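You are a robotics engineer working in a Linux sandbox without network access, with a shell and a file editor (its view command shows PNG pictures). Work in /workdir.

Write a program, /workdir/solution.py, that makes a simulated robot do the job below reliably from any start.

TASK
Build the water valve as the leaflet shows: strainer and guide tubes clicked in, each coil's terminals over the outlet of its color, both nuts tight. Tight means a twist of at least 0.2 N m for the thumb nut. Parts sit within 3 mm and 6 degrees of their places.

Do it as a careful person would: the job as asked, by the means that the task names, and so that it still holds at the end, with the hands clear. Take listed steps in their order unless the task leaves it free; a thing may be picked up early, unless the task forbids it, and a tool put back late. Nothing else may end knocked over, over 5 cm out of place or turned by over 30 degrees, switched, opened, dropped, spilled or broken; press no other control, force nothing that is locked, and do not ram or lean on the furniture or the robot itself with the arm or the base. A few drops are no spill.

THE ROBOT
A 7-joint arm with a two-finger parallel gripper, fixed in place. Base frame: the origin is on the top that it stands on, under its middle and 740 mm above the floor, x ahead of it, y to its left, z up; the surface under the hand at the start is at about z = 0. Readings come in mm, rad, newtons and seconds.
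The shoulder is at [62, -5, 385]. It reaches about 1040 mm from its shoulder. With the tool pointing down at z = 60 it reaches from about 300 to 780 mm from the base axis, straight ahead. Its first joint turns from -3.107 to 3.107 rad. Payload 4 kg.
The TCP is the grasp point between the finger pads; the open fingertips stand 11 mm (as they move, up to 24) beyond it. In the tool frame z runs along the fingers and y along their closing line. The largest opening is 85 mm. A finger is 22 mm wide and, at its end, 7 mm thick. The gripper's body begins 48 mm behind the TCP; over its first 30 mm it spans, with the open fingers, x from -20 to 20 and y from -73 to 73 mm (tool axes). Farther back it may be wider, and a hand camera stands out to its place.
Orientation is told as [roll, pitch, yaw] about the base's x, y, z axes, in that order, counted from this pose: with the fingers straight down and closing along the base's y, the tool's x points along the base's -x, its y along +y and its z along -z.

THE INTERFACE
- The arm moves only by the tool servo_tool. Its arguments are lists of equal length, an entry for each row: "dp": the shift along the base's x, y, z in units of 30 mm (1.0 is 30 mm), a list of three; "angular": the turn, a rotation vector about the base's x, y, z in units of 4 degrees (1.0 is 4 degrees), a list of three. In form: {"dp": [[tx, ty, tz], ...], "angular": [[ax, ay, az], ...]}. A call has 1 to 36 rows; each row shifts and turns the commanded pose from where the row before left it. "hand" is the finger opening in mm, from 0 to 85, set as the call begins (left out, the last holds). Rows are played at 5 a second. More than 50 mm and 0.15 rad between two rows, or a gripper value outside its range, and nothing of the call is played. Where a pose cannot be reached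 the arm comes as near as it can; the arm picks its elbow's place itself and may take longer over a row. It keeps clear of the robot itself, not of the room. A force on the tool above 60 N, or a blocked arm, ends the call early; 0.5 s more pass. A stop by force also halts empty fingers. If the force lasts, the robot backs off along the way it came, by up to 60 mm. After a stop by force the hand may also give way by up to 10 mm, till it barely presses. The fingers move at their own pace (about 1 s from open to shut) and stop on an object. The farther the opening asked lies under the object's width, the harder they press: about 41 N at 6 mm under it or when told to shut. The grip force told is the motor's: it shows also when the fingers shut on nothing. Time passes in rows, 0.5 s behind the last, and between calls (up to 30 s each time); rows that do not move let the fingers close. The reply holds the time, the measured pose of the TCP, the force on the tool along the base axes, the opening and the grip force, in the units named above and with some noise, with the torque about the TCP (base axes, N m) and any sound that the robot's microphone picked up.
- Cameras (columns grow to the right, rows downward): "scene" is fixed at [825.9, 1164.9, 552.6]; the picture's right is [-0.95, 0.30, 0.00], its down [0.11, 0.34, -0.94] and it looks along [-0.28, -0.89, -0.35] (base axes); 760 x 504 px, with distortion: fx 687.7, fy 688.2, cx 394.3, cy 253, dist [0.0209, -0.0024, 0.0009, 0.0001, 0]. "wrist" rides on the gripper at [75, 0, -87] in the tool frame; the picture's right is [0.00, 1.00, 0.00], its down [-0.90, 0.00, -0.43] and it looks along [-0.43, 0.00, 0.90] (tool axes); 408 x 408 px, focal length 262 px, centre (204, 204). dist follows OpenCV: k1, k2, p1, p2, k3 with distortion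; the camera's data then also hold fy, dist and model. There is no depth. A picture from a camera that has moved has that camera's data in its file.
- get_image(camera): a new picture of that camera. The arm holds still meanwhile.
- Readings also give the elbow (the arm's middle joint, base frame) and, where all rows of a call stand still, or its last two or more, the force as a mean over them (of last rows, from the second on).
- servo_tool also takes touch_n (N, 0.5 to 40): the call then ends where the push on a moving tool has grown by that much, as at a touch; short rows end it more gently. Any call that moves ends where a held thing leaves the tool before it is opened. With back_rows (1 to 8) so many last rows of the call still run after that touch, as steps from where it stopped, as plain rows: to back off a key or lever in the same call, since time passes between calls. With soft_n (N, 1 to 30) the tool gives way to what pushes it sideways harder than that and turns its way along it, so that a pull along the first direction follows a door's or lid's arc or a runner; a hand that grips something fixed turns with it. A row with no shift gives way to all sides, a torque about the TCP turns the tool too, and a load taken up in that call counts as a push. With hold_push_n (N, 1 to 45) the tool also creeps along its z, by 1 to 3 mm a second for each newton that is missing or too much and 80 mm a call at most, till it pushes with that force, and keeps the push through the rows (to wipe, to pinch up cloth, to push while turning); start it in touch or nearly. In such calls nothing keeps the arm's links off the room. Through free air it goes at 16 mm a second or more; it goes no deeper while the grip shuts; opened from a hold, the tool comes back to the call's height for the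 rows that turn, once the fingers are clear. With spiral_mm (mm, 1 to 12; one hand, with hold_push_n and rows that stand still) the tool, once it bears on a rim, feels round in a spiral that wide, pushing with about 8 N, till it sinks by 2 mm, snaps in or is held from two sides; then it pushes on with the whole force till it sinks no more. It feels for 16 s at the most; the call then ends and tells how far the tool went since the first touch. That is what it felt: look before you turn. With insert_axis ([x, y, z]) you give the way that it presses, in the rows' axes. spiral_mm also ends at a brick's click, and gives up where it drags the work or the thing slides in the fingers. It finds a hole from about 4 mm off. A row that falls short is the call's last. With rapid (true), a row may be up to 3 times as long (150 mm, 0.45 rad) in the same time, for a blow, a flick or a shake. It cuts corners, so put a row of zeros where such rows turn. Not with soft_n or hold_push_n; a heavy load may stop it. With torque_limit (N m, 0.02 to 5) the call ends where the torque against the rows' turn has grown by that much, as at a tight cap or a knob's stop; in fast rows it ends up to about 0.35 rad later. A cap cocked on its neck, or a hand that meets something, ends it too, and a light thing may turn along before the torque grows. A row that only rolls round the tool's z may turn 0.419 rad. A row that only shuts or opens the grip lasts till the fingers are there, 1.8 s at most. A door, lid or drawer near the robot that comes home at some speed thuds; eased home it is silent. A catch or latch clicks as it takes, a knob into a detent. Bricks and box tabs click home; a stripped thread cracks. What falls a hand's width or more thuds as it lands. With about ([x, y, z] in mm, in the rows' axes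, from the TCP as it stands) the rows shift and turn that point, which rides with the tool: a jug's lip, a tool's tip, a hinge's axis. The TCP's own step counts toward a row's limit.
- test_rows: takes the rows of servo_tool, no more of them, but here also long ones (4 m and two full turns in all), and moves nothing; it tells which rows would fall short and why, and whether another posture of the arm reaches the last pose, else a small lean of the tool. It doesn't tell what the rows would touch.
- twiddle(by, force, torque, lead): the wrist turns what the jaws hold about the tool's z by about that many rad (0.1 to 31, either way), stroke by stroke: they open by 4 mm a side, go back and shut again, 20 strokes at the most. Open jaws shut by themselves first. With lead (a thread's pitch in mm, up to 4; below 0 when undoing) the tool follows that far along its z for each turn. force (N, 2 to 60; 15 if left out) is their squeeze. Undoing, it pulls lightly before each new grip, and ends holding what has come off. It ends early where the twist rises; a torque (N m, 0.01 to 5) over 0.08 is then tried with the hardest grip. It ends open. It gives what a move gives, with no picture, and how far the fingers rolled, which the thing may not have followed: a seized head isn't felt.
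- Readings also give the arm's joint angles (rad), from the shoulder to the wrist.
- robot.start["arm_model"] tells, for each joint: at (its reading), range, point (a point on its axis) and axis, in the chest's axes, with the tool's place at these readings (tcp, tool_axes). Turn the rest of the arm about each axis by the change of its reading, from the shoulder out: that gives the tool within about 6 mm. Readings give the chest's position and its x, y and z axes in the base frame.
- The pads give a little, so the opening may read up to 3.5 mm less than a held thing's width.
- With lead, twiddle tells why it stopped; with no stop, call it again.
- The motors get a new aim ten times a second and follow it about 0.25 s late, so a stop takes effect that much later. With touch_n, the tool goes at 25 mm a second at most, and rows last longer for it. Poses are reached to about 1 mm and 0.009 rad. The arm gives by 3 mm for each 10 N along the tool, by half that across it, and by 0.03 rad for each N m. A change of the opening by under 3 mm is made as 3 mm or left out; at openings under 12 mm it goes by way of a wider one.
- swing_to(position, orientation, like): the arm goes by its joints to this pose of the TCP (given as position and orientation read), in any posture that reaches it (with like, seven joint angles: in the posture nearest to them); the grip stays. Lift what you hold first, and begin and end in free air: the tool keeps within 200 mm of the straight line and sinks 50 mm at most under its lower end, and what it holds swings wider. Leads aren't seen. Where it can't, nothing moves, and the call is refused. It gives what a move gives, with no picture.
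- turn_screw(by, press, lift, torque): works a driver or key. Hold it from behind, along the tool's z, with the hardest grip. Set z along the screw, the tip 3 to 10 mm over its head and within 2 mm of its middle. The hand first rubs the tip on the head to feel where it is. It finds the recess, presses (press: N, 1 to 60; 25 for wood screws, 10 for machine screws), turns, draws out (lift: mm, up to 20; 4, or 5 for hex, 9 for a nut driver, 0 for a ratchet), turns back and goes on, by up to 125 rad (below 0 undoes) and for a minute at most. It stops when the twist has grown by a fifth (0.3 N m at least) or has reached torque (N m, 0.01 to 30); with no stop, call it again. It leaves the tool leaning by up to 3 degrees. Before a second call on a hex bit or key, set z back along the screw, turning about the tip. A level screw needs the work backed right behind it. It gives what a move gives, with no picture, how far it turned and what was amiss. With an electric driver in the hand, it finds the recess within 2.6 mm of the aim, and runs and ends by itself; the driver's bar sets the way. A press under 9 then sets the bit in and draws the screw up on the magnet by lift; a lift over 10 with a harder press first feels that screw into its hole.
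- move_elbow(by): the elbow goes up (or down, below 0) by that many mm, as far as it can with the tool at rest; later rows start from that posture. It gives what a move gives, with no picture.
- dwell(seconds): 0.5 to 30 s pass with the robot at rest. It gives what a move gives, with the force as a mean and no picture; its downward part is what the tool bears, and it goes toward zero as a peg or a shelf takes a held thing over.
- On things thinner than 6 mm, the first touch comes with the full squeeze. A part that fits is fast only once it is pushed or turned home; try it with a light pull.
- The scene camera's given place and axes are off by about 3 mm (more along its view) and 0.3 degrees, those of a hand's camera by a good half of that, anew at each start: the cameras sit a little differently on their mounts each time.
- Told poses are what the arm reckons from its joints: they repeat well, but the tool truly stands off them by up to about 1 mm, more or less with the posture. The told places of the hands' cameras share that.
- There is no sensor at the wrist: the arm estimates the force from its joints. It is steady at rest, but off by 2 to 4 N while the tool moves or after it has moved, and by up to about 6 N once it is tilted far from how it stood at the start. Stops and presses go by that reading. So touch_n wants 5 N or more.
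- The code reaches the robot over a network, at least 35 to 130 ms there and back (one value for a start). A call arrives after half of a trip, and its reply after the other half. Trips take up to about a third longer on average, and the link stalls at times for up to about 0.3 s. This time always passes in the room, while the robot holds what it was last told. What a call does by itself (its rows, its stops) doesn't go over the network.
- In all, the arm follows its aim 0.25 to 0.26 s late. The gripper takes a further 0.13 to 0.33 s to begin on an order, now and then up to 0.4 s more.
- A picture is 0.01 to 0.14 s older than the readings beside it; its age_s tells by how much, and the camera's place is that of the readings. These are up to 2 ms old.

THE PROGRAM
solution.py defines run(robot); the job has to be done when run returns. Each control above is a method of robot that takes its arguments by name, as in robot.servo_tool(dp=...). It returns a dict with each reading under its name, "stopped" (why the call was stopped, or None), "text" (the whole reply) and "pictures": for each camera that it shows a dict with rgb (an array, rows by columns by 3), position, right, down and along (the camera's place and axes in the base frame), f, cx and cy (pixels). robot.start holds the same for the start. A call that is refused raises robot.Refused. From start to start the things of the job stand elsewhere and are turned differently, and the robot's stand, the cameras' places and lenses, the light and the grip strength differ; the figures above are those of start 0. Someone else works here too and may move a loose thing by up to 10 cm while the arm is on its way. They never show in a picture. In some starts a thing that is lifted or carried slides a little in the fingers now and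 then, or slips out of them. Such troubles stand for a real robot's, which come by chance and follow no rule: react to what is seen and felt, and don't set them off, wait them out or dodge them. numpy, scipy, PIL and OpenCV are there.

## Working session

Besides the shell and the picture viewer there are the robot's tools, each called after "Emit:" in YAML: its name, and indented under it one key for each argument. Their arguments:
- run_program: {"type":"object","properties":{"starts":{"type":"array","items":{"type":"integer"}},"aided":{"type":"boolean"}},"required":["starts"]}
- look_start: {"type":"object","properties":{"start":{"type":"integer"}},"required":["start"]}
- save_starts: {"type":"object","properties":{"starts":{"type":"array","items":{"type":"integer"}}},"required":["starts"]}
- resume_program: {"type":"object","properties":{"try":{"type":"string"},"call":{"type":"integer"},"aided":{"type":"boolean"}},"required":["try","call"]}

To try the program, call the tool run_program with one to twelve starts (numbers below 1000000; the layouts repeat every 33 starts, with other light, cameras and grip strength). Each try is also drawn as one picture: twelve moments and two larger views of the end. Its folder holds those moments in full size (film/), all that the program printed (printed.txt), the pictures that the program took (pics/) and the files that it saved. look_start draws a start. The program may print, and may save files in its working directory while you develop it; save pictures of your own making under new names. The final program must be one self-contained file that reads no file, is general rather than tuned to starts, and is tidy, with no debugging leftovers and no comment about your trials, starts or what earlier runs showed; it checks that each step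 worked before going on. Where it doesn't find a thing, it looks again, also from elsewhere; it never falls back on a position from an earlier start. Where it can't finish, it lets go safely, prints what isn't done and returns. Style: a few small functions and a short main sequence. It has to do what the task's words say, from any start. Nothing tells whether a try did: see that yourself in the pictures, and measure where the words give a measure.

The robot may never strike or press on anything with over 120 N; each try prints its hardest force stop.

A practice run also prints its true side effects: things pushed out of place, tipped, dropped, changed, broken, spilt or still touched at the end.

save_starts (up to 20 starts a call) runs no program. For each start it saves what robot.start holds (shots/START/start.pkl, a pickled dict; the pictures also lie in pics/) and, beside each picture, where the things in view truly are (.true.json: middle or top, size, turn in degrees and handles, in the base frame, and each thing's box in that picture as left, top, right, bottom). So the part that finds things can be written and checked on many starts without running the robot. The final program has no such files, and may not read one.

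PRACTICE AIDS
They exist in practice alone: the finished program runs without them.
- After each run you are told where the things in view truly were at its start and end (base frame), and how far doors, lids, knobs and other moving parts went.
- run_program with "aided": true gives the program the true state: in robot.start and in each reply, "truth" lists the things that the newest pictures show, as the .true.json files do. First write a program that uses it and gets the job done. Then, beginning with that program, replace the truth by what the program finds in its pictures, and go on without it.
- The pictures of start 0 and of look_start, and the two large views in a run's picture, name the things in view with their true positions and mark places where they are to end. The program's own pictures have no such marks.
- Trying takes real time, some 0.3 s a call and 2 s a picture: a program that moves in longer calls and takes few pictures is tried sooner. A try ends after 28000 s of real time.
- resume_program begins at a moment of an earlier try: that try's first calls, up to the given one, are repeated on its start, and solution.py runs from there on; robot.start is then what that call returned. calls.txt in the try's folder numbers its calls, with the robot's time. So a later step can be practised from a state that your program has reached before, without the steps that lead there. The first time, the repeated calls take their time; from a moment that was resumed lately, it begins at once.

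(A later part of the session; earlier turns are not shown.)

```bash
cd /workdir && export PYTHONPATH=$PYTHONPATH:tmp && for k in plunger tube strainer coil yoke nut diaphragm; do echo == $k; for s in 59 62 35 57 63 40 48 54 34; do awk -v k=$k '/STEP/{on=($0 ~ k)} on&&/lowered|spiral /{gsub(/[][]/," "); printf "%s%s ", ($3=="spiral"?"S":""), $6}' runs/018_start$s/dev.txt; echo -n "| "; done; echo; done; grep -B12 -A3 "did not close" runs/018_start{62,35}/dev.txt | cut -c14-200 | grep -v STEP | tail -26
```

```text
== plunger
-2.5 0. -2.3 | -1.7 -1.9 -2.9 -3.5 -3.5 -0.8 | -2.5 -1.5 -2. | -2. -2.1 -2.6 | -1.6 -2. -2.1 | -2.2 -3.3 -3.2 -3.9 -2.9 -3.4 -3.6 -2.8 -2.3 | -0.5 -1.9 -2.7 | -1.5 -2.6 -2.5 | -3.3 -3.7 -3.7 -3.4 -3.5 -3.2 -3.5 -3.4 -4.1 -2.3 -2.5 -0.5 | 
== tube
2.2 1. 0.9 | 2.1 2.6 2.4 | 3.2 3.2 0.5 | 19.3 S1.4 0.6 | 2.2 2.6 2.1 | 2.4 2.4 2.9 | 3. 3.2 2.9 | 2.1 2.4 0.4 | -0.2 2.3 0.3 | 
== strainer
4. | 3.9 | 3.6 | 3.9 | 3.8 | 3.7 | 4.1 | 4.3 | 2.1 | 
== coil
-0.5 -0.1 0.5 | -0.7 -0.1 0.1 | -1.4 -0.5 0.2 | | 0.3 31. S-0.1 -0.4 | -0.2 0.4 -0. | 0.8 -0. 0.1 | -0.5 0.4 -0.2 | -0.2 0.4 0.8 | 
== yoke
0.3 | -0.9 | -0.4 | | 0.6 | 0.6 | 0.4 | 0.1 | 0.7 | 
== nut
5.2 2.2 | 4.3 6.6 | 6. 4.6 | | 5.6 5.1 | 6.3 15.2 S4.5 | 5.3 3.4 | 6.3 5.6 | 5.1 5.1 | 
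== diaphragm
0.8 -0.2 -0.6 | -1.3 -0.7 -0.2 | -0.5 1.2 -0.5 | -0.3 -0.2 -1.1 | -0.2 -0.5 -0.7 | -1.2 1.2 -0.4 | -1.2 -0.6 -0.2 | -0.2 -0.5 -0.5 | -0.6 1.1 0. | 
t62/dev.txt-[291 550s] lowered [0.5 0.6 2.4] [-0.  -0.1  0.1] F [-2.4, 0.4, 0.8] w 14.4 27.5
t62/dev.txt-[292 552s]     servo_tool {'hold_push_n': 45, 'insert_axis': [0, 0, -1]} -> heard: snap
t62/dev.txt-[295 555s] pressed [ 0.8  0.2 -1.8] [ 0.1 -0.1 -0.2] F [-1.1, 0.4, 3.9] w 14.4 27.8
t62/dev.txt-[302 562s] relocate blue coil[ 404. -116.   14.] t0 -> [-0.4  1.  -0. ] [ 0.  0. 57.] t0 score 0.70 | true [-1. -4.  0.] t0
t62/dev.txt-[302 562s] plan blue coil[ 404. -115.   14.] t0 e0.60 fit 1s lean 0/0 w30/48 tcp[ 0.  0. 38.]
t62/dev.txt-[306 568s] relocate blue coil[ 404. -115.   14.] t0 -> [ 0.5 -0.2 -0.1] [ 0.  0. -0.] t0 score 0.69 | true [-1. -4.  0.] t0
t62/dev.txt:[312 576s] PRINT the fingers did not close on the blue coil
t62/dev.txt-[313 576s] surveyed 3s missing {} []
t62/dev.txt-[316 584s] relocate blue coil[330. -84.  14.] t0 -> [-0.1  0.4  0. ] [0. 0. 0.] t0 score 0.66 | true [-0. -3.  0.] t0
t62/dev.txt-[316 584s] plan blue coil[330. -84.  14.] t0 e0.60 fit 1s lean 0/0 w30/48 tcp[ 0.  0. 38.]

t35/dev.txt-[37 104s] plan strainer[420. 478.  14.] t0 e0.60 fit 1s lean 0/0 w16/34 tcp[ 0.  0. 43.]
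t35/dev.txt-[41 109s] relocate strainer[420. 478.  14.] t0 -> [0.1 0.8 0. ] [0. 0. 0.] t0 score 0.76 | true [-0.  0. -0.] t0
t35/dev.txt-[44 114s] took strainer w 16.4 f 33.1 off [-0.4 -0.  -1.1]
t35/dev.txt-[44 114s] carry glide 11 rows top 92
t35/dev.txt-[46 117s] sight strainer moved [ 0.  -0.1 -0. ] [-0.  -0.4 -0. ] w 16.4 score 0.70 | true [-0.  0. -0.] t0
t35/dev.txt-[48 120s]     servo_tool {'touch_n': 7} -> stopped in row 1: the force on the tool changed by as much as was asked
t35/dev.txt-[48 120s] lowered [0.1 0.2 3.6] [-0.1  0.2 -0.1] F [1.2, -0.3, 1.2] w 16.4 33.2
t35/dev.txt-[49 122s]     servo_tool {'hold_push_n': 45, 'insert_axis': [0, 0, -1]} -> heard: snap
t35/dev.txt-[52 124s] pressed [ 0.1  0.8 -1.7] [ 0.1  0.2 -0.1] F [1.5, 0.7, 6.0] w 16.0 33.1
t35/dev.txt-[55 128s] plan diaphragm[132. 364.   8.] t0 e0.60 fit 0s lean 0/0 w16/34 tcp[ 0.  0. 32.]
t35/dev.txt-[58 132s] relocate diaphragm[132. 364.   8.] t0 -> [-0.5 -1.6 -0.1] [0. 0. 0.] t0 score 0.86 | true [0. 1. 1.] t0
t35/dev.txt:[64 140s] PRINT the fingers did not close on the diaphragm
t35/dev.txt-[65 140s] surveyed 3s missing {} []
t35/dev.txt-[65 140s] plan diaphragm[190. 437.   8.] t0 e0.60 fit 0s lean 0/0 w16/34 tcp[ 0.  0. 32.]
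t35/dev.txt-[68 144s] relocate diaphragm[190. 437.   8.] t0 -> [-0.1  0.2 -0.1] [0. 0. 0.] t0 score 0.92 | true [0. 0. 1.] t0
```

```bash
cd /workdir && export PYTHONPATH=$PYTHONPATH:tmp && grep -B7 -A8 "slid too far" runs/018_start40/dev.txt | cut -c1-200; echo; sed -n '/^\[4[0-9] /,/^\[105 /p' runs/018_start63/dev.txt | cut -c1-220 | grep -v "servo_tool {'touch" | head -50; echo; head -14 runs/018_start48/dev.txt | tail -11| cut -c1-200;  grep -B4 -A5 "did not close" runs/018_start48/dev.txt | cut -c1-200
```

```text
[87 196s] relocate diaphragm[351. -67.  38.] t0 -> [0.4 0.  0. ] [0. 0. 0.] t0 score 0.61 | true [0. 0. 0.] t0
[87 196s] === STEP diaphragm (46.0, 0, 30.3)
[88 197s] plan diaphragm[579. -57.   8.] t0 e0.10 fit 0s lean 0/0 w16/34 tcp[ 0.  0. 32.]
[91 202s] relocate diaphragm[579. -57.   8.] t0 -> [-1.6  0.5 -0. ] [0. 0. 0.] t0 score 0.90 | true [-0. -0.  1.] t0
[94 207s] took diaphragm w 10.3 f 6.9 off [ 0.3  0.4 -0.2]
[94 207s] carry glide 16 rows top 105
[96 211s] sight diaphragm moved [ 0.  -0.1  0. ] [-0.  -2.9  0. ] w 10.3 score 0.24 | true [ 0. -0. -0.] t0
[96 211s] PRINT the diaphragm has slid too far in the fingers
[96 211s] carry glide 15 rows top 143
[98 215s] sight diaphragm moved [ 0. -0. -0.] [-0.   0.1  0. ] w 10.3 score 0.37 | true [-0.  0. -0.] t3
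[99 217s]     servo_tool {'touch_n': 6} -> stopped in row 1: the force on the tool changed by as much as was asked
[105 230s] relocate diaphragm[383. -34.  38.] t0 -> [-0.4 -1.   0. ] [0. 0. 0.] t0 score 0.65 | true [0. 0. 0.] t0
[105 230s] relocate diaphragm[351. -67.  38.] t0 -> [-0.4 -0.4  0. ] [0. 0. 0.] t0 score 0.56 | true [1. 0. 0.] t0
[105 230s] plan diaphragm[415. 124.   8.] t0 e0.30 fit 1s lean 0/0 w16/34 tcp[ 0.  0. 32.]
[109 235s] relocate diaphragm[415. 124.   8.] t0 -> [ 0.3 -0.  -0. ] [0. 0. 0.] t0 score 0.86 | true [ 0. -0.  1.] t0
[112 240s] took diaphragm w 10.3 f 5.2 off [-0.7 -0.1 -0.1]

[41 110s] pressed [-0.1  0.6  0.7] [ 0.1 -0.   0.2] F [-1.5, -0.4, 7.3] w 16.7 34.6
[43 113s] === STEP diaphragm (-46.0, 0, 30.3)
[44 114s] plan diaphragm[389. 186.   8.] t0 e0.60 fit 0s lean 0/0 w16/34 tcp[ 0.  0. 32.]
[47 118s] relocate diaphragm[389. 186.   8.] t0 -> [ 0.4  0.1 -0.1] [0. 0. 0.] t0 score 0.89 | true [-1.  0.  1.] t0
[50 122s] took diaphragm w 10.8 f 6.0 off [-0.3  0.3 -0.4]
[50 122s] carry glide 12 rows top 106
[51 126s]     servo_tool {} -> stopped in row 12: the held thing left the tool
[51 126s] PRINT the diaphragm slipped out of the fingers
[54 128s] surveyed 4s missing {} ['diaphragm[660. 247.   8.] t0 e0.60', 'diaphragm[561. 217.  47.] t30 e0.31', 'diaphragm[731. 431.   8.] t0 e0.27']
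[54 128s] plan diaphragm[561. 217.  47.] t30 e0.31 tilt0 1s lean 25/5 w16/34 tcp[ 0.  2. 33.]
[57 135s] relocate diaphragm[561. 217.  47.] t30 -> [-0.5  0.8 -1.8] [-3.  0. -8.] t27 score 0.72 | true [-1.  3. -2.] t24
[60 141s]     servo_tool {'hand': 9.6} -> stopped in row 1: the held thing left the tool
[63 144s] PRINT the fingers did not close on the diaphragm
[66 146s] surveyed 5s missing {} ['diaphragm[660. 247.   8.] t0 e0.60', 'diaphragm[561. 209.  47.] t30 e0.32', 'diaphragm[731. 431.   8.] t0 e0.32', 'diaphragm[682. 278.  12.] t30 e0.05']
[66 146s] plan diaphragm[561. 209.  47.] t30 e0.32 tilt0 0s lean 25/5 w16/34 tcp[ 0.  2. 33.]
[69 153s] relocate diaphragm[561. 209.  47.] t30 -> [-1.3 -0.4  0. ] [ -0.   0. -10.] t30 score 0.61 | true [ 0.  7. -6.] t24
[75 162s] PRINT the fingers did not close on the diaphragm
[77 164s] plan diaphragm[660. 247.   8.] t0 e0.60 fit 1s lean 0/0 w16/34 tcp[ 0.  0. 32.]
[81 171s] relocate diaphragm[660. 247.   8.] t0 -> [ 0.5  0.4 -0.1] [0. 0. 0.] t0 score 0.87 | true [-1.  1.  1.] t0
[84 179s] took diaphragm w 9.7 f 10.8 off [ 1.2 -0.1  0.4]
[84 179s] carry glide 12 rows top 142
[86 182s] sight diaphragm moved [-0.  -0.1 -0. ] [ 0.   0.1 -0. ] w 9.7 score 0.41 | true [-1. -0.  0.] t5
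[87 184s]     servo_tool {} -> stopped in row 1: the held thing left the tool
[87 184s] PRINT the diaphragm slipped out of the fingers
[92 195s]     servo_tool {'hand': 85.0} -> heard: thud
[93 195s] surveyed 32s missing {} ['diaphragm[731. 431.   8.] t0 e0.32', 'diaphragm[533. 346.   8.] t0 e0.27', 'diaphragm[559. 212.  38.] t0 e0.26', 'diaphragm[693. 284.  24.] t180 e0.05']
[93 195s] plan diaphragm[559. 212.  38.] t0 e0.26 fit 6s lean 0/0 w16/34 tcp[ 0.  0. 32.]
[97 209s] relocate diaphragm[559. 212.  38.] t0 -> [0.5 0.8 0. ] [0. 0. 0.] t0 score 0.59 | true [-1.  0.  0.] t0
[100 214s] took diaphragm w 11.2 f 7.3 off [ 0.1  0.5 -1.1]
[100 214s] carry glide 6 rows top 103
[102 216s] sight diaphragm moved [ 0. -0.  0.] [-0.  -0.2  0. ] w 11.2 score 0.35 | true [-1.  1.  1.] t2
[104 218s] lowered [-0.5  0.  -0.2] [ 0.  0. -0.] F [-0.2, -1.5, 3.5] w 11.2 6.2
[107 220s] relocate diaphragm[560. 212.  38.] t0 -> [-0.1 -0.1  0. ] [0. 0. 0.] t0 score 0.59 | true [-1.  1.  0.] t0
[107 220s] === STEP diaphragm (0.0, 0, 30.3)
[108 222s] plan diaphragm[533. 346.   8.] t0 e0.60 fit 0s lean 0/0 w16/34 tcp[ 0.  0. 32.]
[112 226s] relocate diaphragm[533. 346.   8.] t0 -> [-0.5  0.7 -0. ] [0. 0. 0.] t0 score 0.90 | true [-1.  0.  1.] t0
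[115 231s] took diaphragm w 11.2 f 5.6 off [-0.4  0.1  0.1]
[115 231s] carry glide 11 rows top 86
[117 234s] sight diaphragm moved [-0.  0.  0.] [-0. -0. -0.] w 11.2 score 0.29 | true [-0.  1.  1.] t0
[119 236s] lowered [-0.6  0.7 -0.5] [0.1 0.  0.3] F [-0.2, -0.6, 2.5] w 11.2 6.0
[122 239s] relocate diaphragm[528. 180.  38.] t0 -> [-0.1  0.5 -0. ] [0. 0. 0.] t0 score 0.64 | true [-2.  1.  0.] t0
[122 239s] === STEP diaphragm (46.0, 0, 30.3)
[123 240s] plan diaphragm[731. 431.   8.] t0 e0.32 fit 1s lean 15/15 w16/34 tcp[-5. -3. 34.]
[127 246s] relocate diaphragm[731. 431.   8.] t0 -> [ 0.1 -0.2 -0. ] [0. 0. 0.] t0 score 0.97 | true [-1.  1.  1.] t0
[130 251s] took diaphragm w 11.2 f 5.6 off [ 0.  -0.1 -0.2]
[130 251s] carry glide 24 rows top 129
[132 257s] sight diaphragm moved [-0.   0.2  0. ] [ 0. -0.  0.] w 11.2 score 0.35 | true [-0.  0.  0.] t0
[134 259s] lowered [-0.2 -0.4 -0.7] [-0.   0.1  0.3] F [-0.1, -1.9, 2.4] w 11.2 5.7
[137 261s] relocate diaphragm[495. 148.  38.] t0 -> [ 0.3 -0.2  0.8] [ 1. -3.  0.] t3 score 0.58 | true [-1. -0. -1.] t0
[137 261s] === STEP plunger (-46.0, 0, 37)

[30 90s] === STEP strainer (0.0, 52.0, 20.5)
[31 92s] plan strainer[818.  35.  14.] t0 e0.12 fit 14s None
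[31 92s] plan strainer[818.  35.  14.] t0 e0.12 tilt0 10s None
[31 92s] drag strainer[818.  35.  14.] t0 valve frame [-254.  258.   14.] 11s None
[31 92s] PRINT there is no way to get at the strainer
[35 124s] surveyed 76s missing {} []
[35 124s] plan strainer[820.  34.  14.] t0 e0.21 fit 1s lean 10/10 w16/34 tcp[-3. -1. 45.]
[39 130s] relocate strainer[820.  34.  14.] t0 -> [-0.4 -0.5 -0. ] [0. 0. 0.] t0 score 0.76 | true [0. 1. 0.] t0
[42 136s] took strainer w 16.3 f 28.4 off [ 0.3 -0.  -0.1]
[42 136s] carry glide 24 rows top 187
[44 142s] sight strainer moved [-0.   0.2 -0. ] [0.1 0.1 0. ] w 16.3 score 0.72 | true [ 0.  0. -0.] t1
[96 211s] === STEP plunger (-46.0, 0, 37)
[97 213s] plan plunger[704. 159.   5.] t90 e0.15 tilt0 1s None
[97 213s] plan plunger[704. 159.   5.] t90 e0.15 tilt90 1s lean 0/0 w10/28 tcp[ 0. 22. 31.]
[101 221s] relocate plunger[704. 159.   5.] t90 -> [-0.3 -3.1 -0.5] [-0. -0. -2.] t90 score 0.68 | true [-0.  1.  1.] t90
[107 228s] PRINT the fingers did not close on the plunger
[108 228s] surveyed 3s missing {} []
[108 228s] plan plunger[648. 107.   5.] t90 e0.37 tilt0 1s lean 20/70 w10/28 tcp[ 0. 23. 29.]
[111 241s] relocate plunger[648. 107.   5.] t90 -> [-0.5  0.2  0.2] [ 0.  0. -0.] t90 score 0.45 | true [0. 1. 0.] t90
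[114 246s] took plunger w 9.9 f 31.7 off [ 0.1  0.2 -0. ]
[114 246s] carry swings 2 top 260
```

```bash
cd /workdir; ls; wc -l src/*.py; cat build.sh; cat solution.py
```

```text
__pycache__
build.sh
dev.py
devhooks.py
devlib.py
devlog.py
meas.py
off.py
offv.py
old
pics
replay.py
runs
shots
solution.py
src
start0
sub.py
tmp
tools_montage.py
valve.py
  224 src/10_geometry.py
  110 src/15_models.py
  201 src/20_vision.py
  273 src/30_arm.py
  243 src/40_find.py
  229 src/50_grips.py
  144 src/60_survey.py
  321 src/70_work.py
   26 src/80_main.py
 1771 total
#!/bin/bash
cd /workdir; cat src/[0-9]*.py > valve.py
import sys; sys.path.insert(0,'/workdir')
import dev as D, valve as M, traceback, json
from valve import *
CHANCE=0
def run(robot):
    S=D.resumed(robot); robot=D.begin(robot,1500)
    if S: robot.start=D.with_model(robot.start,S)
    if CHANCE: D.rng=np.random.default_rng(int(robot.start['position'][0]*10)); D.drops={}; D.chance=CHANCE
    arm=Arm(robot); bench=None
    try:
        try:
            if S: bench=D.restore(S,arm)
            else:
                bench=M.set_up(arm); D.say('offset',arm.offset[:3,3],np.degrees(rotation_between(np.eye(4),arm.offset)).round(2))
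                M.survey(arm,bench,lambda gain:all_found(bench,gain))
                D.say('found',[D.T(t)+' e%.2f'%t.evidence for t in bench.loose])
            M.build(arm,bench)
        except (Trouble,Hopeless) as e: print(repr(e)); D.say('END',repr(e))
        M.withdraw(arm,bench); print('left',len(open_steps(bench))); D.say('DONE')
    except Exception as e:
        print(repr(e)); traceback.print_exc(file=D.F)
```

```bash
cd /workdir; cat src/00*.py src/1*.py
```

```text
"""Builds the three-way water valve of the leaflet.

Every thing is described by a few rings and boxes. The same shapes are matched to the edges and colours in the
pictures to find the things, and are used to keep the hand clear of them. Lengths are in mm, angles in rad,
and a pose is a 4 x 4 matrix.
"""
import collections
import contextlib
import copy
import functools
import heapq
import itertools

import cv2
import numpy as np
from scipy.spatial.transform import Rotation

# ---------------------------------------------------------------- poses

X, Y, Z = np.eye(3)
inv, norm, rad = np.linalg.inv, np.linalg.norm, np.radians


def unit(v):
    return v / np.maximum(norm(v, axis=-1, keepdims=True), 1e-9)


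def wrap(angle):
    return (angle + np.pi) % (2 * np.pi) - np.pi


def shift(x=0.0, y=0.0, z=0.0):
    pose = np.eye(4)
    pose[:3, 3] = x, y, z
    return pose


def turn(rotation_vector):
    pose = np.eye(4)
    pose[:3, :3] = cv2.Rodrigues(np.asarray(rotation_vector, float))[0]
    return pose


def apply(pose, points):
    return np.asarray(points, float) @ pose[:3, :3].T + pose[:3, 3]


def rotation_between(start, end):
    return Rotation.from_matrix(end[:3, :3] @ start[:3, :3].T).as_rotvec()


def ramp(value, zero, one):
    return np.clip((value - zero) / (one - zero), 0, 1)


def heading(vector):
    return np.arctan2(vector[1], vector[0])


def spread(low, high, step):
    """The middles of equal pieces of an interval, each about `step` long."""
    count = max(1, round((high - low) / step))
    return low + (np.arange(count) + 0.5) * (high - low) / count


# ---------------------------------------------------------------- shapes

class Ring:
    """A tube about the z axis of `pose`; with no bore it is a cylinder."""

    def __init__(self, radius, low, high, paint=None, bore=0.0, pose=np.eye(4), rims="TBt"):
        self.radius, self.low, self.high, self.paint, self.bore = radius, low, high, paint, bore
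        self.pose, self.back, self.rims = pose, inv(pose), rims
        self.hull = np.vstack([self.circle(radius, z, max(3, radius / 4))[0] for z in (low, high)])

    def circle(self, radius, z, step):
        angle = spread(0, 2 * np.pi, min(step / radius, 0.8))
        out = np.stack([np.cos(angle), np.sin(angle), 0 * angle], 1)
        return out * radius + Z * z, np.cross(Z, out)

    def edges(self, eye, step):
        """Points and directions on the rims (T, B: top and bottom; t, b: those of the bore) and the outline."""
        rims = {"T": (self.radius, self.high), "B": (self.radius, self.low),
                "t": (self.bore, self.high), "b": (self.bore, self.low)}
        found = [self.circle(*rims[key], step) for key in self.rims if rims[key][0]]
        away = norm(eye[:2])
        if away > self.radius and self.high - self.low > 3:
            z = spread(self.low, self.high, step)[:, None]
            for angle in heading(eye) + np.arccos(self.radius / away) * np.array([-1, 1]):
                found.append((self.radius * np.array([np.cos(angle), np.sin(angle), 0]) + Z * z, Z + 0 * z))
        return found

    def surface(self, step):
        faces = [(r, z) for r in spread(self.bore, self.radius, step) for z in (self.low, self.high)]
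        side = [(self.radius, z) for z in spread(self.low, self.high, step)]
        return np.vstack([self.circle(r, z, step)[0] for r, z in faces + side])

    def distance(self, p):
        gap = np.stack([norm(p[..., :2], axis=-1) - self.radius, np.maximum(self.low - p[..., 2], p[..., 2] - self.high)])
        return norm(np.maximum(gap, 0), axis=0) + np.minimum(gap.max(0), 0)

    def hides(self, eye, p, skin=0.2):
        ray = eye - p + 1e-9
        ends = (np.array([[self.low + skin], [self.high - skin]]) - p[:, 2]) / ray[:, 2]
        square, middle = (ray[:, :2] ** 2).sum(1), (p[:, :2] * ray[:, :2]).sum(1)
        half = np.sqrt(np.maximum(middle ** 2 - square * ((p[:, :2] ** 2).sum(1) - (self.radius - skin) ** 2), 0))
        enter = np.maximum(np.maximum(ends.min(0), (-middle - half) / square), 0)
        leave = np.minimum(np.minimum(ends.max(0), (-middle + half) / square), 1)
        widest = np.maximum(*(norm(p[:, :2] + ray[:, :2] * t[:, None], axis=1) for t in (enter, leave)))
        return (enter < leave) & (widest > self.bore + skin if self.bore else True)


class Box:
    """A box along the axes of `pose`, with round holes (x, y, radius) in its top."""

    def __init__(self, xs, ys, zs, paint=None, pose=np.eye(4), holes=()):
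        self.ends = np.array([xs, ys, zs], float).T
        self.paint, self.pose, self.back, self.holes = paint, pose, inv(pose), holes
        steps = np.array([step for step in itertools.product(np.linspace(0, 1, 7), repeat=3)
                          if np.isin(step, (0, 1)).sum() >= 2])
        self.hull = self.ends[0] + steps * (self.ends[1] - self.ends[0])

    def edges(self, eye, step):
        found = []
        for axis in range(3):
            run = spread(*self.ends[:, axis], step)
            sides = [[run] if i == axis else self.ends[:, i] for i in range(3)]
            thin = self.ends[1, 2] - self.ends[0, 2] <= 3
            if thin and axis == 2:
                continue
            if thin:
                sides[2] = sides[2][1:]
            for corner in itertools.product(*sides):
                found.append((np.stack(np.broadcast_arrays(*corner), 1), np.tile(np.eye(3)[axis], (len(run), 1))))
        for x, y, radius in self.holes:
            points, directions = Ring(radius, 0, 0).circle(radius, self.ends[1, 2], step)
            found.append((points + (x, y, 0), directions))
        return found

    def surface(self, step):
        runs = [spread(*self.ends[:, i], step) for i in range(3)]
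        faces = [np.meshgrid(*[self.ends[:, i] if i == axis else runs[i] for i in range(3)]) for axis in range(3)]
        return np.vstack([np.stack(face, -1).reshape(-1, 3) for face in faces])

    def distance(self, p):
        gap = np.maximum(self.ends[0] - p, p - self.ends[1])
        return norm(np.maximum(gap, 0), axis=-1) + np.minimum(gap.max(-1), 0)

    def hides(self, eye, p, skin=0.2):
        ends = (self.ends[:, None] + np.array([skin, -skin])[:, None, None] - p) / (eye - p + 1e-9)
        return np.maximum(ends.min(0).max(1), 0) < np.minimum(ends.max(0).min(1), 1)


class Shape:
    """A rigid body of rings and boxes. Its methods work in its own frame."""

    def __init__(self, *pieces, grain=3.0):
        self.pieces = pieces
        self.skin = np.vstack([apply(piece.pose, np.vstack([piece.surface(grain), piece.hull])) for piece in pieces])
        low, high = self.skin.min(0) - 1, self.skin.max(0) + 1
        self.bounds, self.middle = Box(*zip(low, high)), Z * (low + high) / 2
        self.size = norm(self.skin - self.middle, axis=1).max()
        painted = [(piece.paint, apply(piece.pose, piece.surface(grain * 0.6))) for piece in pieces if piece.paint]
        self.paints = [(paint, points[::len(points) // 200 + 1]) for paint, points in painted]

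    def gap(self, points, enough=30.0):
        """How far the nearest of the points lies outside, up to `enough`."""
        near = points[self.bounds.distance(points) < enough]
        return min(piece.distance(apply(piece.back, near)).min(initial=enough) for piece in self.pieces) if len(near) else enough

    def hides(self, eye, points):
        hidden = self.bounds.hides(eye, points)
        if hidden.any():
            both = np.vstack([eye, points[hidden]])
            local = [apply(piece.back, both) for piece in self.pieces]
            hidden[hidden] = np.any([piece.hides(p[0], p[1:]) for piece, p in zip(self.pieces, local)], axis=0)
        return hidden

    def outline(self, eye, step):
        """Points and directions of the edges that the eye sees."""
        found = [(apply(piece.pose, points), directions @ piece.pose[:3, :3].T)
                 for piece in self.pieces for points, directions in piece.edges(apply(piece.back, eye), step)]
        points, directions = (np.vstack(column) for column in zip(*found))
        seen = ~self.hides(eye, points)
        return points[seen], directions[seen]


class Thing:
    """A shape at a pose in the base frame, with its match in the last close picture and the evidence of all."""

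    def __init__(self, kind, pose):
        self.kind, self.shape, self.pose = kind, SHAPES[kind], pose
        self.score = self.evidence = 0.0

    @property
    def middle(self):
        return apply(self.pose, self.shape.middle)

    @property
    def skin(self):
        return apply(self.pose, self.shape.skin)

    @property
    def tilt(self):
        return np.arccos(np.clip(self.pose[2, 2], -1, 1))

    def moved(self, offset, rotation=0 * Z):
        """The thing shifted, and turned about its middle."""
        return Thing(self.kind, shift(*self.middle + offset) @ turn(rotation) @ shift(*-self.middle) @ self.pose)

    def hides(self, eye, points):
        back = inv(self.pose)
        return self.shape.hides(apply(back, eye), apply(back, points))


def clearance(points, things, enough=30.0, table=False):
    """How far the points keep from the things, and if asked from the table, up to `enough`."""
    least = min(enough, points[:, 2].min() + 4) if table else enough
    for thing in things:
        offsets = points - thing.middle
        near = np.einsum("ij,ij->i", offsets, offsets) < (thing.shape.size + enough) ** 2
        if near.any():
            least = min(least, thing.shape.gap(apply(inv(thing.pose), points[near]), enough))
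    return least


# ---------------------------------------------------------------- the things

# The valve's frame lies on the table under the middle seat: x runs along the seats, y towards the inlet.
SEATS = {"blue": -46.0, "green": 0.0, "brown": 46.0}
STUDS = (-84.0, 84.0)
INLET = (0.0, 52.0)


def valve_shape():
    pieces = [Box((-99.5, 99.5), (-49.5, 69.5), (0, 3)), Box((-67.7, 67.7), (-19.7, 19.7), (3, 28)),
              Ring(14, 3, 34, "brass", 9.5, shift(*INLET), "Tt"),
              Ring(7.5, -40, -19, None, 0, shift(0, 0, 15) @ turn(X * rad(90)), "")]
    for colour, x in SEATS.items():
        outlet = shift(x, 0, 15) @ turn(X * rad(90))
        pieces += [Ring(17.6, 28, 35, None, 12.4, shift(x)), Ring(4.4, 28, 30, None, 0, shift(x), "T"),
                   Ring(7, 19, 35, None, 0, outlet, ""), Ring(8.1, 35, 41, colour, 0, outlet)]
    for x in STUDS:
        pieces += [Ring(5.5, 3, 76, None, 0, shift(x), "T"), Ring(2.9, 76, 96, None, 0, shift(x), ""),
                   Box(sorted(np.sign(x) * np.array([99.5, 122])), (-11.7, 11.7), (0, 3))]
    return Shape(*pieces)


def coil_shape(colour):
    """The terminals point along -y."""
    return Shape(Ring(14.6, 0, 14.7, colour, 7.7, rims="Bb"), Ring(15, 14.7, 23.3, None, 7.7, rims="B"),
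                 Ring(14.9, 23.3, 27.5, colour, 7.7), Box((-9, 9), (-22.2, -11), (1.5, 11.7), colour),
                 Box((-7.8, -1.2), (-30.3, -22.2), (6, 7)), Box((1.2, 7.8), (-30.3, -22.2), (6, 7)))


# A part's frame lies under its axis, with z up as it sits in the valve.
SHAPES = {
    "strainer": Shape(Ring(8.5, 0, 14, None, rims="B"), Ring(12.8, 14, 17, "red"), Ring(8.2, 17, 28, "red", 4.7)),
    "diaphragm": Shape(Ring(12, 0, 2, "black"), Ring(7.8, 2, 15, "white", 5.5)),
    "plunger": Shape(Ring(4.75, 0, 2.3, "black", rims="B"), Ring(4.75, 2.3, 32), Ring(3.3, 32, 34, "white", rims="T")),
    "tube": Shape(Ring(11.7, 0, 3.8, "white", 8.5, rims="Bb"), Ring(17, 3.8, 7.5, "white", 8.5, rims="TB"),
                  Ring(11.5, 7.5, 16, "white", rims="T"), Ring(7.2, 16, 49.5)),
    **{colour + " coil": coil_shape(colour) for colour in SEATS},
    "yoke": Shape(Box((-98, 98), (-14.7, 14.7), (0, 2.5), "white",
                      holes=[(x, 0, 8.4) for x in SEATS.values()] + [(x, 0, 3.8) for x in STUDS]),
                  Box((-40, 40), (-14.7, -13), (2.5, 14)), Box((-40, 40), (13, 14.7), (2.5, 14))),
    "nut": Shape(Ring(6, 0, 6.2, "brass", 3.3, rims="Bb"), Ring(12.1, 6.2, 17.2, "brass", 3.3)),
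    "valve": valve_shape(),
    "holder": Shape(Box((-90, 90), (-22.5, 22.5), (0, 4.5), "white"), Ring(13, 4.5, 16, None, 9.5, shift(67.5)),
                    *[Ring(9, 4.5, 16, None, 5.5, shift(x)) for x in (-67.5, -22.5, 22.5)]),
    "leaflet": Shape(Box((-210, 210), (0, 300), (-3, 0), "white", turn(X * rad(62))), grain=20),
    "prop": Shape(Box((-205, 205), (30, 195), (0, 50)), Box((-205, 205), (75, 165), (50, 135)), grain=50),
    "wall": Shape(Box((-1500, 1500), (195, 700), (0, 1000)), grain=250),
    "stand": Shape(Box((-330, 118), (-140, 140), (0, 110)), grain=50),
    "mast": Shape(*[Ring(radius, low, 1500, pose=shift(-105, 130)) for radius, low in ((55, 100), (130, 720))], grain=100),
}

DOWN = np.diag([-1.0, 1, -1, 1])
HAND = Shape(Ring(39, -190, -97), Ring(50, -350, -190),
             Box((-58, -35), (-16, 16), (-118, -79)), Box((35, 78), (-48, 48), (-166, -134)),
             Box((60, 95), (-16, 16), (-119, -81)), Box((35, 60), (-6, 6), (-128, -104)), grain=12)


def fingertip(width):
    """How far beyond the TCP the fingers end at this opening."""
    return np.sqrt(57 ** 2 - (width / 2 - 6) ** 2) - 32.8


@functools.cache
def fingers(width):
    """The pads, the links behind them and the palm, in the tool's frame."""
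    tip, pad = fingertip(width), width / 2
    spans = [(11, pad, pad + 6.5, tip - 37.5, tip), (11, pad + 6.5, pad + 14, tip - 40, tip - 6),
             (14, pad + 1, pad + 19, tip - 58, tip - 35), (14, pad + 1, pad + 33, tip - 62, tip - 43),
             (20, pad * 0.6, pad + 16, tip - 75, tip - 53), (14, 30, 62 + pad / 4, -96, tip - 60)]
    return Shape(*[Box((-x, x), sorted((side * inner, side * outer)), (back, front))
                   for x, inner, outer, back, front in spans for side in (-1, 1)],
                 Box((-20, 20), (-42, 42), (-100, -47)), grain=6)


def hand_skin(width):
    return np.vstack([fingers(round(width)).skin, HAND.skin])


# `least` is the match in a picture that speaks for a part. `tilts` are those of its axis at which it can rest, in degrees:
# upright, on its side, and others. Only the first `usual` ones are looked for as long as no such part has fallen.
Part = collections.namedtuple("Part", "count paint least tilts usual")
PARTS = {**{colour + " coil": Part(1, colour, 0.36, (0, 90, 180), 1) for colour in SEATS},
         "strainer": Part(1, "red", 0.36, (0, 110, 73, 180), 2), "nut": Part(2, "brass", 0.36, (0, 90, 45, 180), 1),
         "tube": Part(3, "white", 0.33, (0, 103, 36, 180), 2), "yoke": Part(1, "white", 0.4, (0,), 1),
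         "holder": Part(1, "white", 0.45, (0,), 1), "diaphragm": Part(3, "white", 0.5, (0, 30, 108, 180), 1),
         "plunger": Part(3, None, 0.38, (0, 90), 2)}

# Where the pads may take a part: its width there, the stretch of its axis that is so wide, and the height that the
# pads must stay above. A part goes into the valve by its first hold.
Hold = collections.namedtuple("Hold", "width low high above", defaults=[-99])
HOLDS = {**{colour + " coil": [Hold(30, 0, 27.5, 15), Hold(30, 0, 27.5)] for colour in SEATS},
         "strainer": [Hold(16.4, 17, 28, 18.5), Hold(25.6, 14, 17)],
         "diaphragm": [Hold(15.6, 2, 15, 8), Hold(15.6, 2, 15, 3.5), Hold(24, 0, 2)],
         "plunger": [Hold(9.5, 0, 32, 20), Hold(9.5, 0, 32, 26.5), Hold(9.5, 0, 32)],
         "tube": [Hold(14.4, 16, 49.5, 18), Hold(34, 3.8, 7.5)],
         "yoke": [Hold(29.4, 0, 14, 3), Hold(29.4, 0, 14)], "nut": [Hold(24.2, 6.2, 17.2, 4), Hold(24.2, 6.2, 17.2)]}

# The leaflet's steps: each part, its place in the valve's frame, and how far above that it is still clear.
Step = collections.namedtuple("Step", "kind place entry")
STEPS = [Step("strainer", (*INLET, 20.5), 13.5), *[Step("diaphragm", (x, 0, 30.3), 4.7) for x in SEATS.values()],
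         *[Step("plunger", (x, 0, 37), 8.5) for x in SEATS.values()],
         *[Step("tube", (x, 0, 32.4), 39) for x in SEATS.values()],
         *[Step(colour + " coil", (x, 0, 48.3), 34) for colour, x in SEATS.items()],
         Step("yoke", (0, 0, 77), 19), *[Step("nut", (x, 0, 79.5), 16.5) for x in STUDS]]

# A light push leaves these parts so far above their places; they are then pressed or screwed home.
PROUD = {"strainer": 5, "tube": 3, "nut": 6}
TIGHT = 0.35  # N mcat: 'src/00*.py': No such file or directory
```

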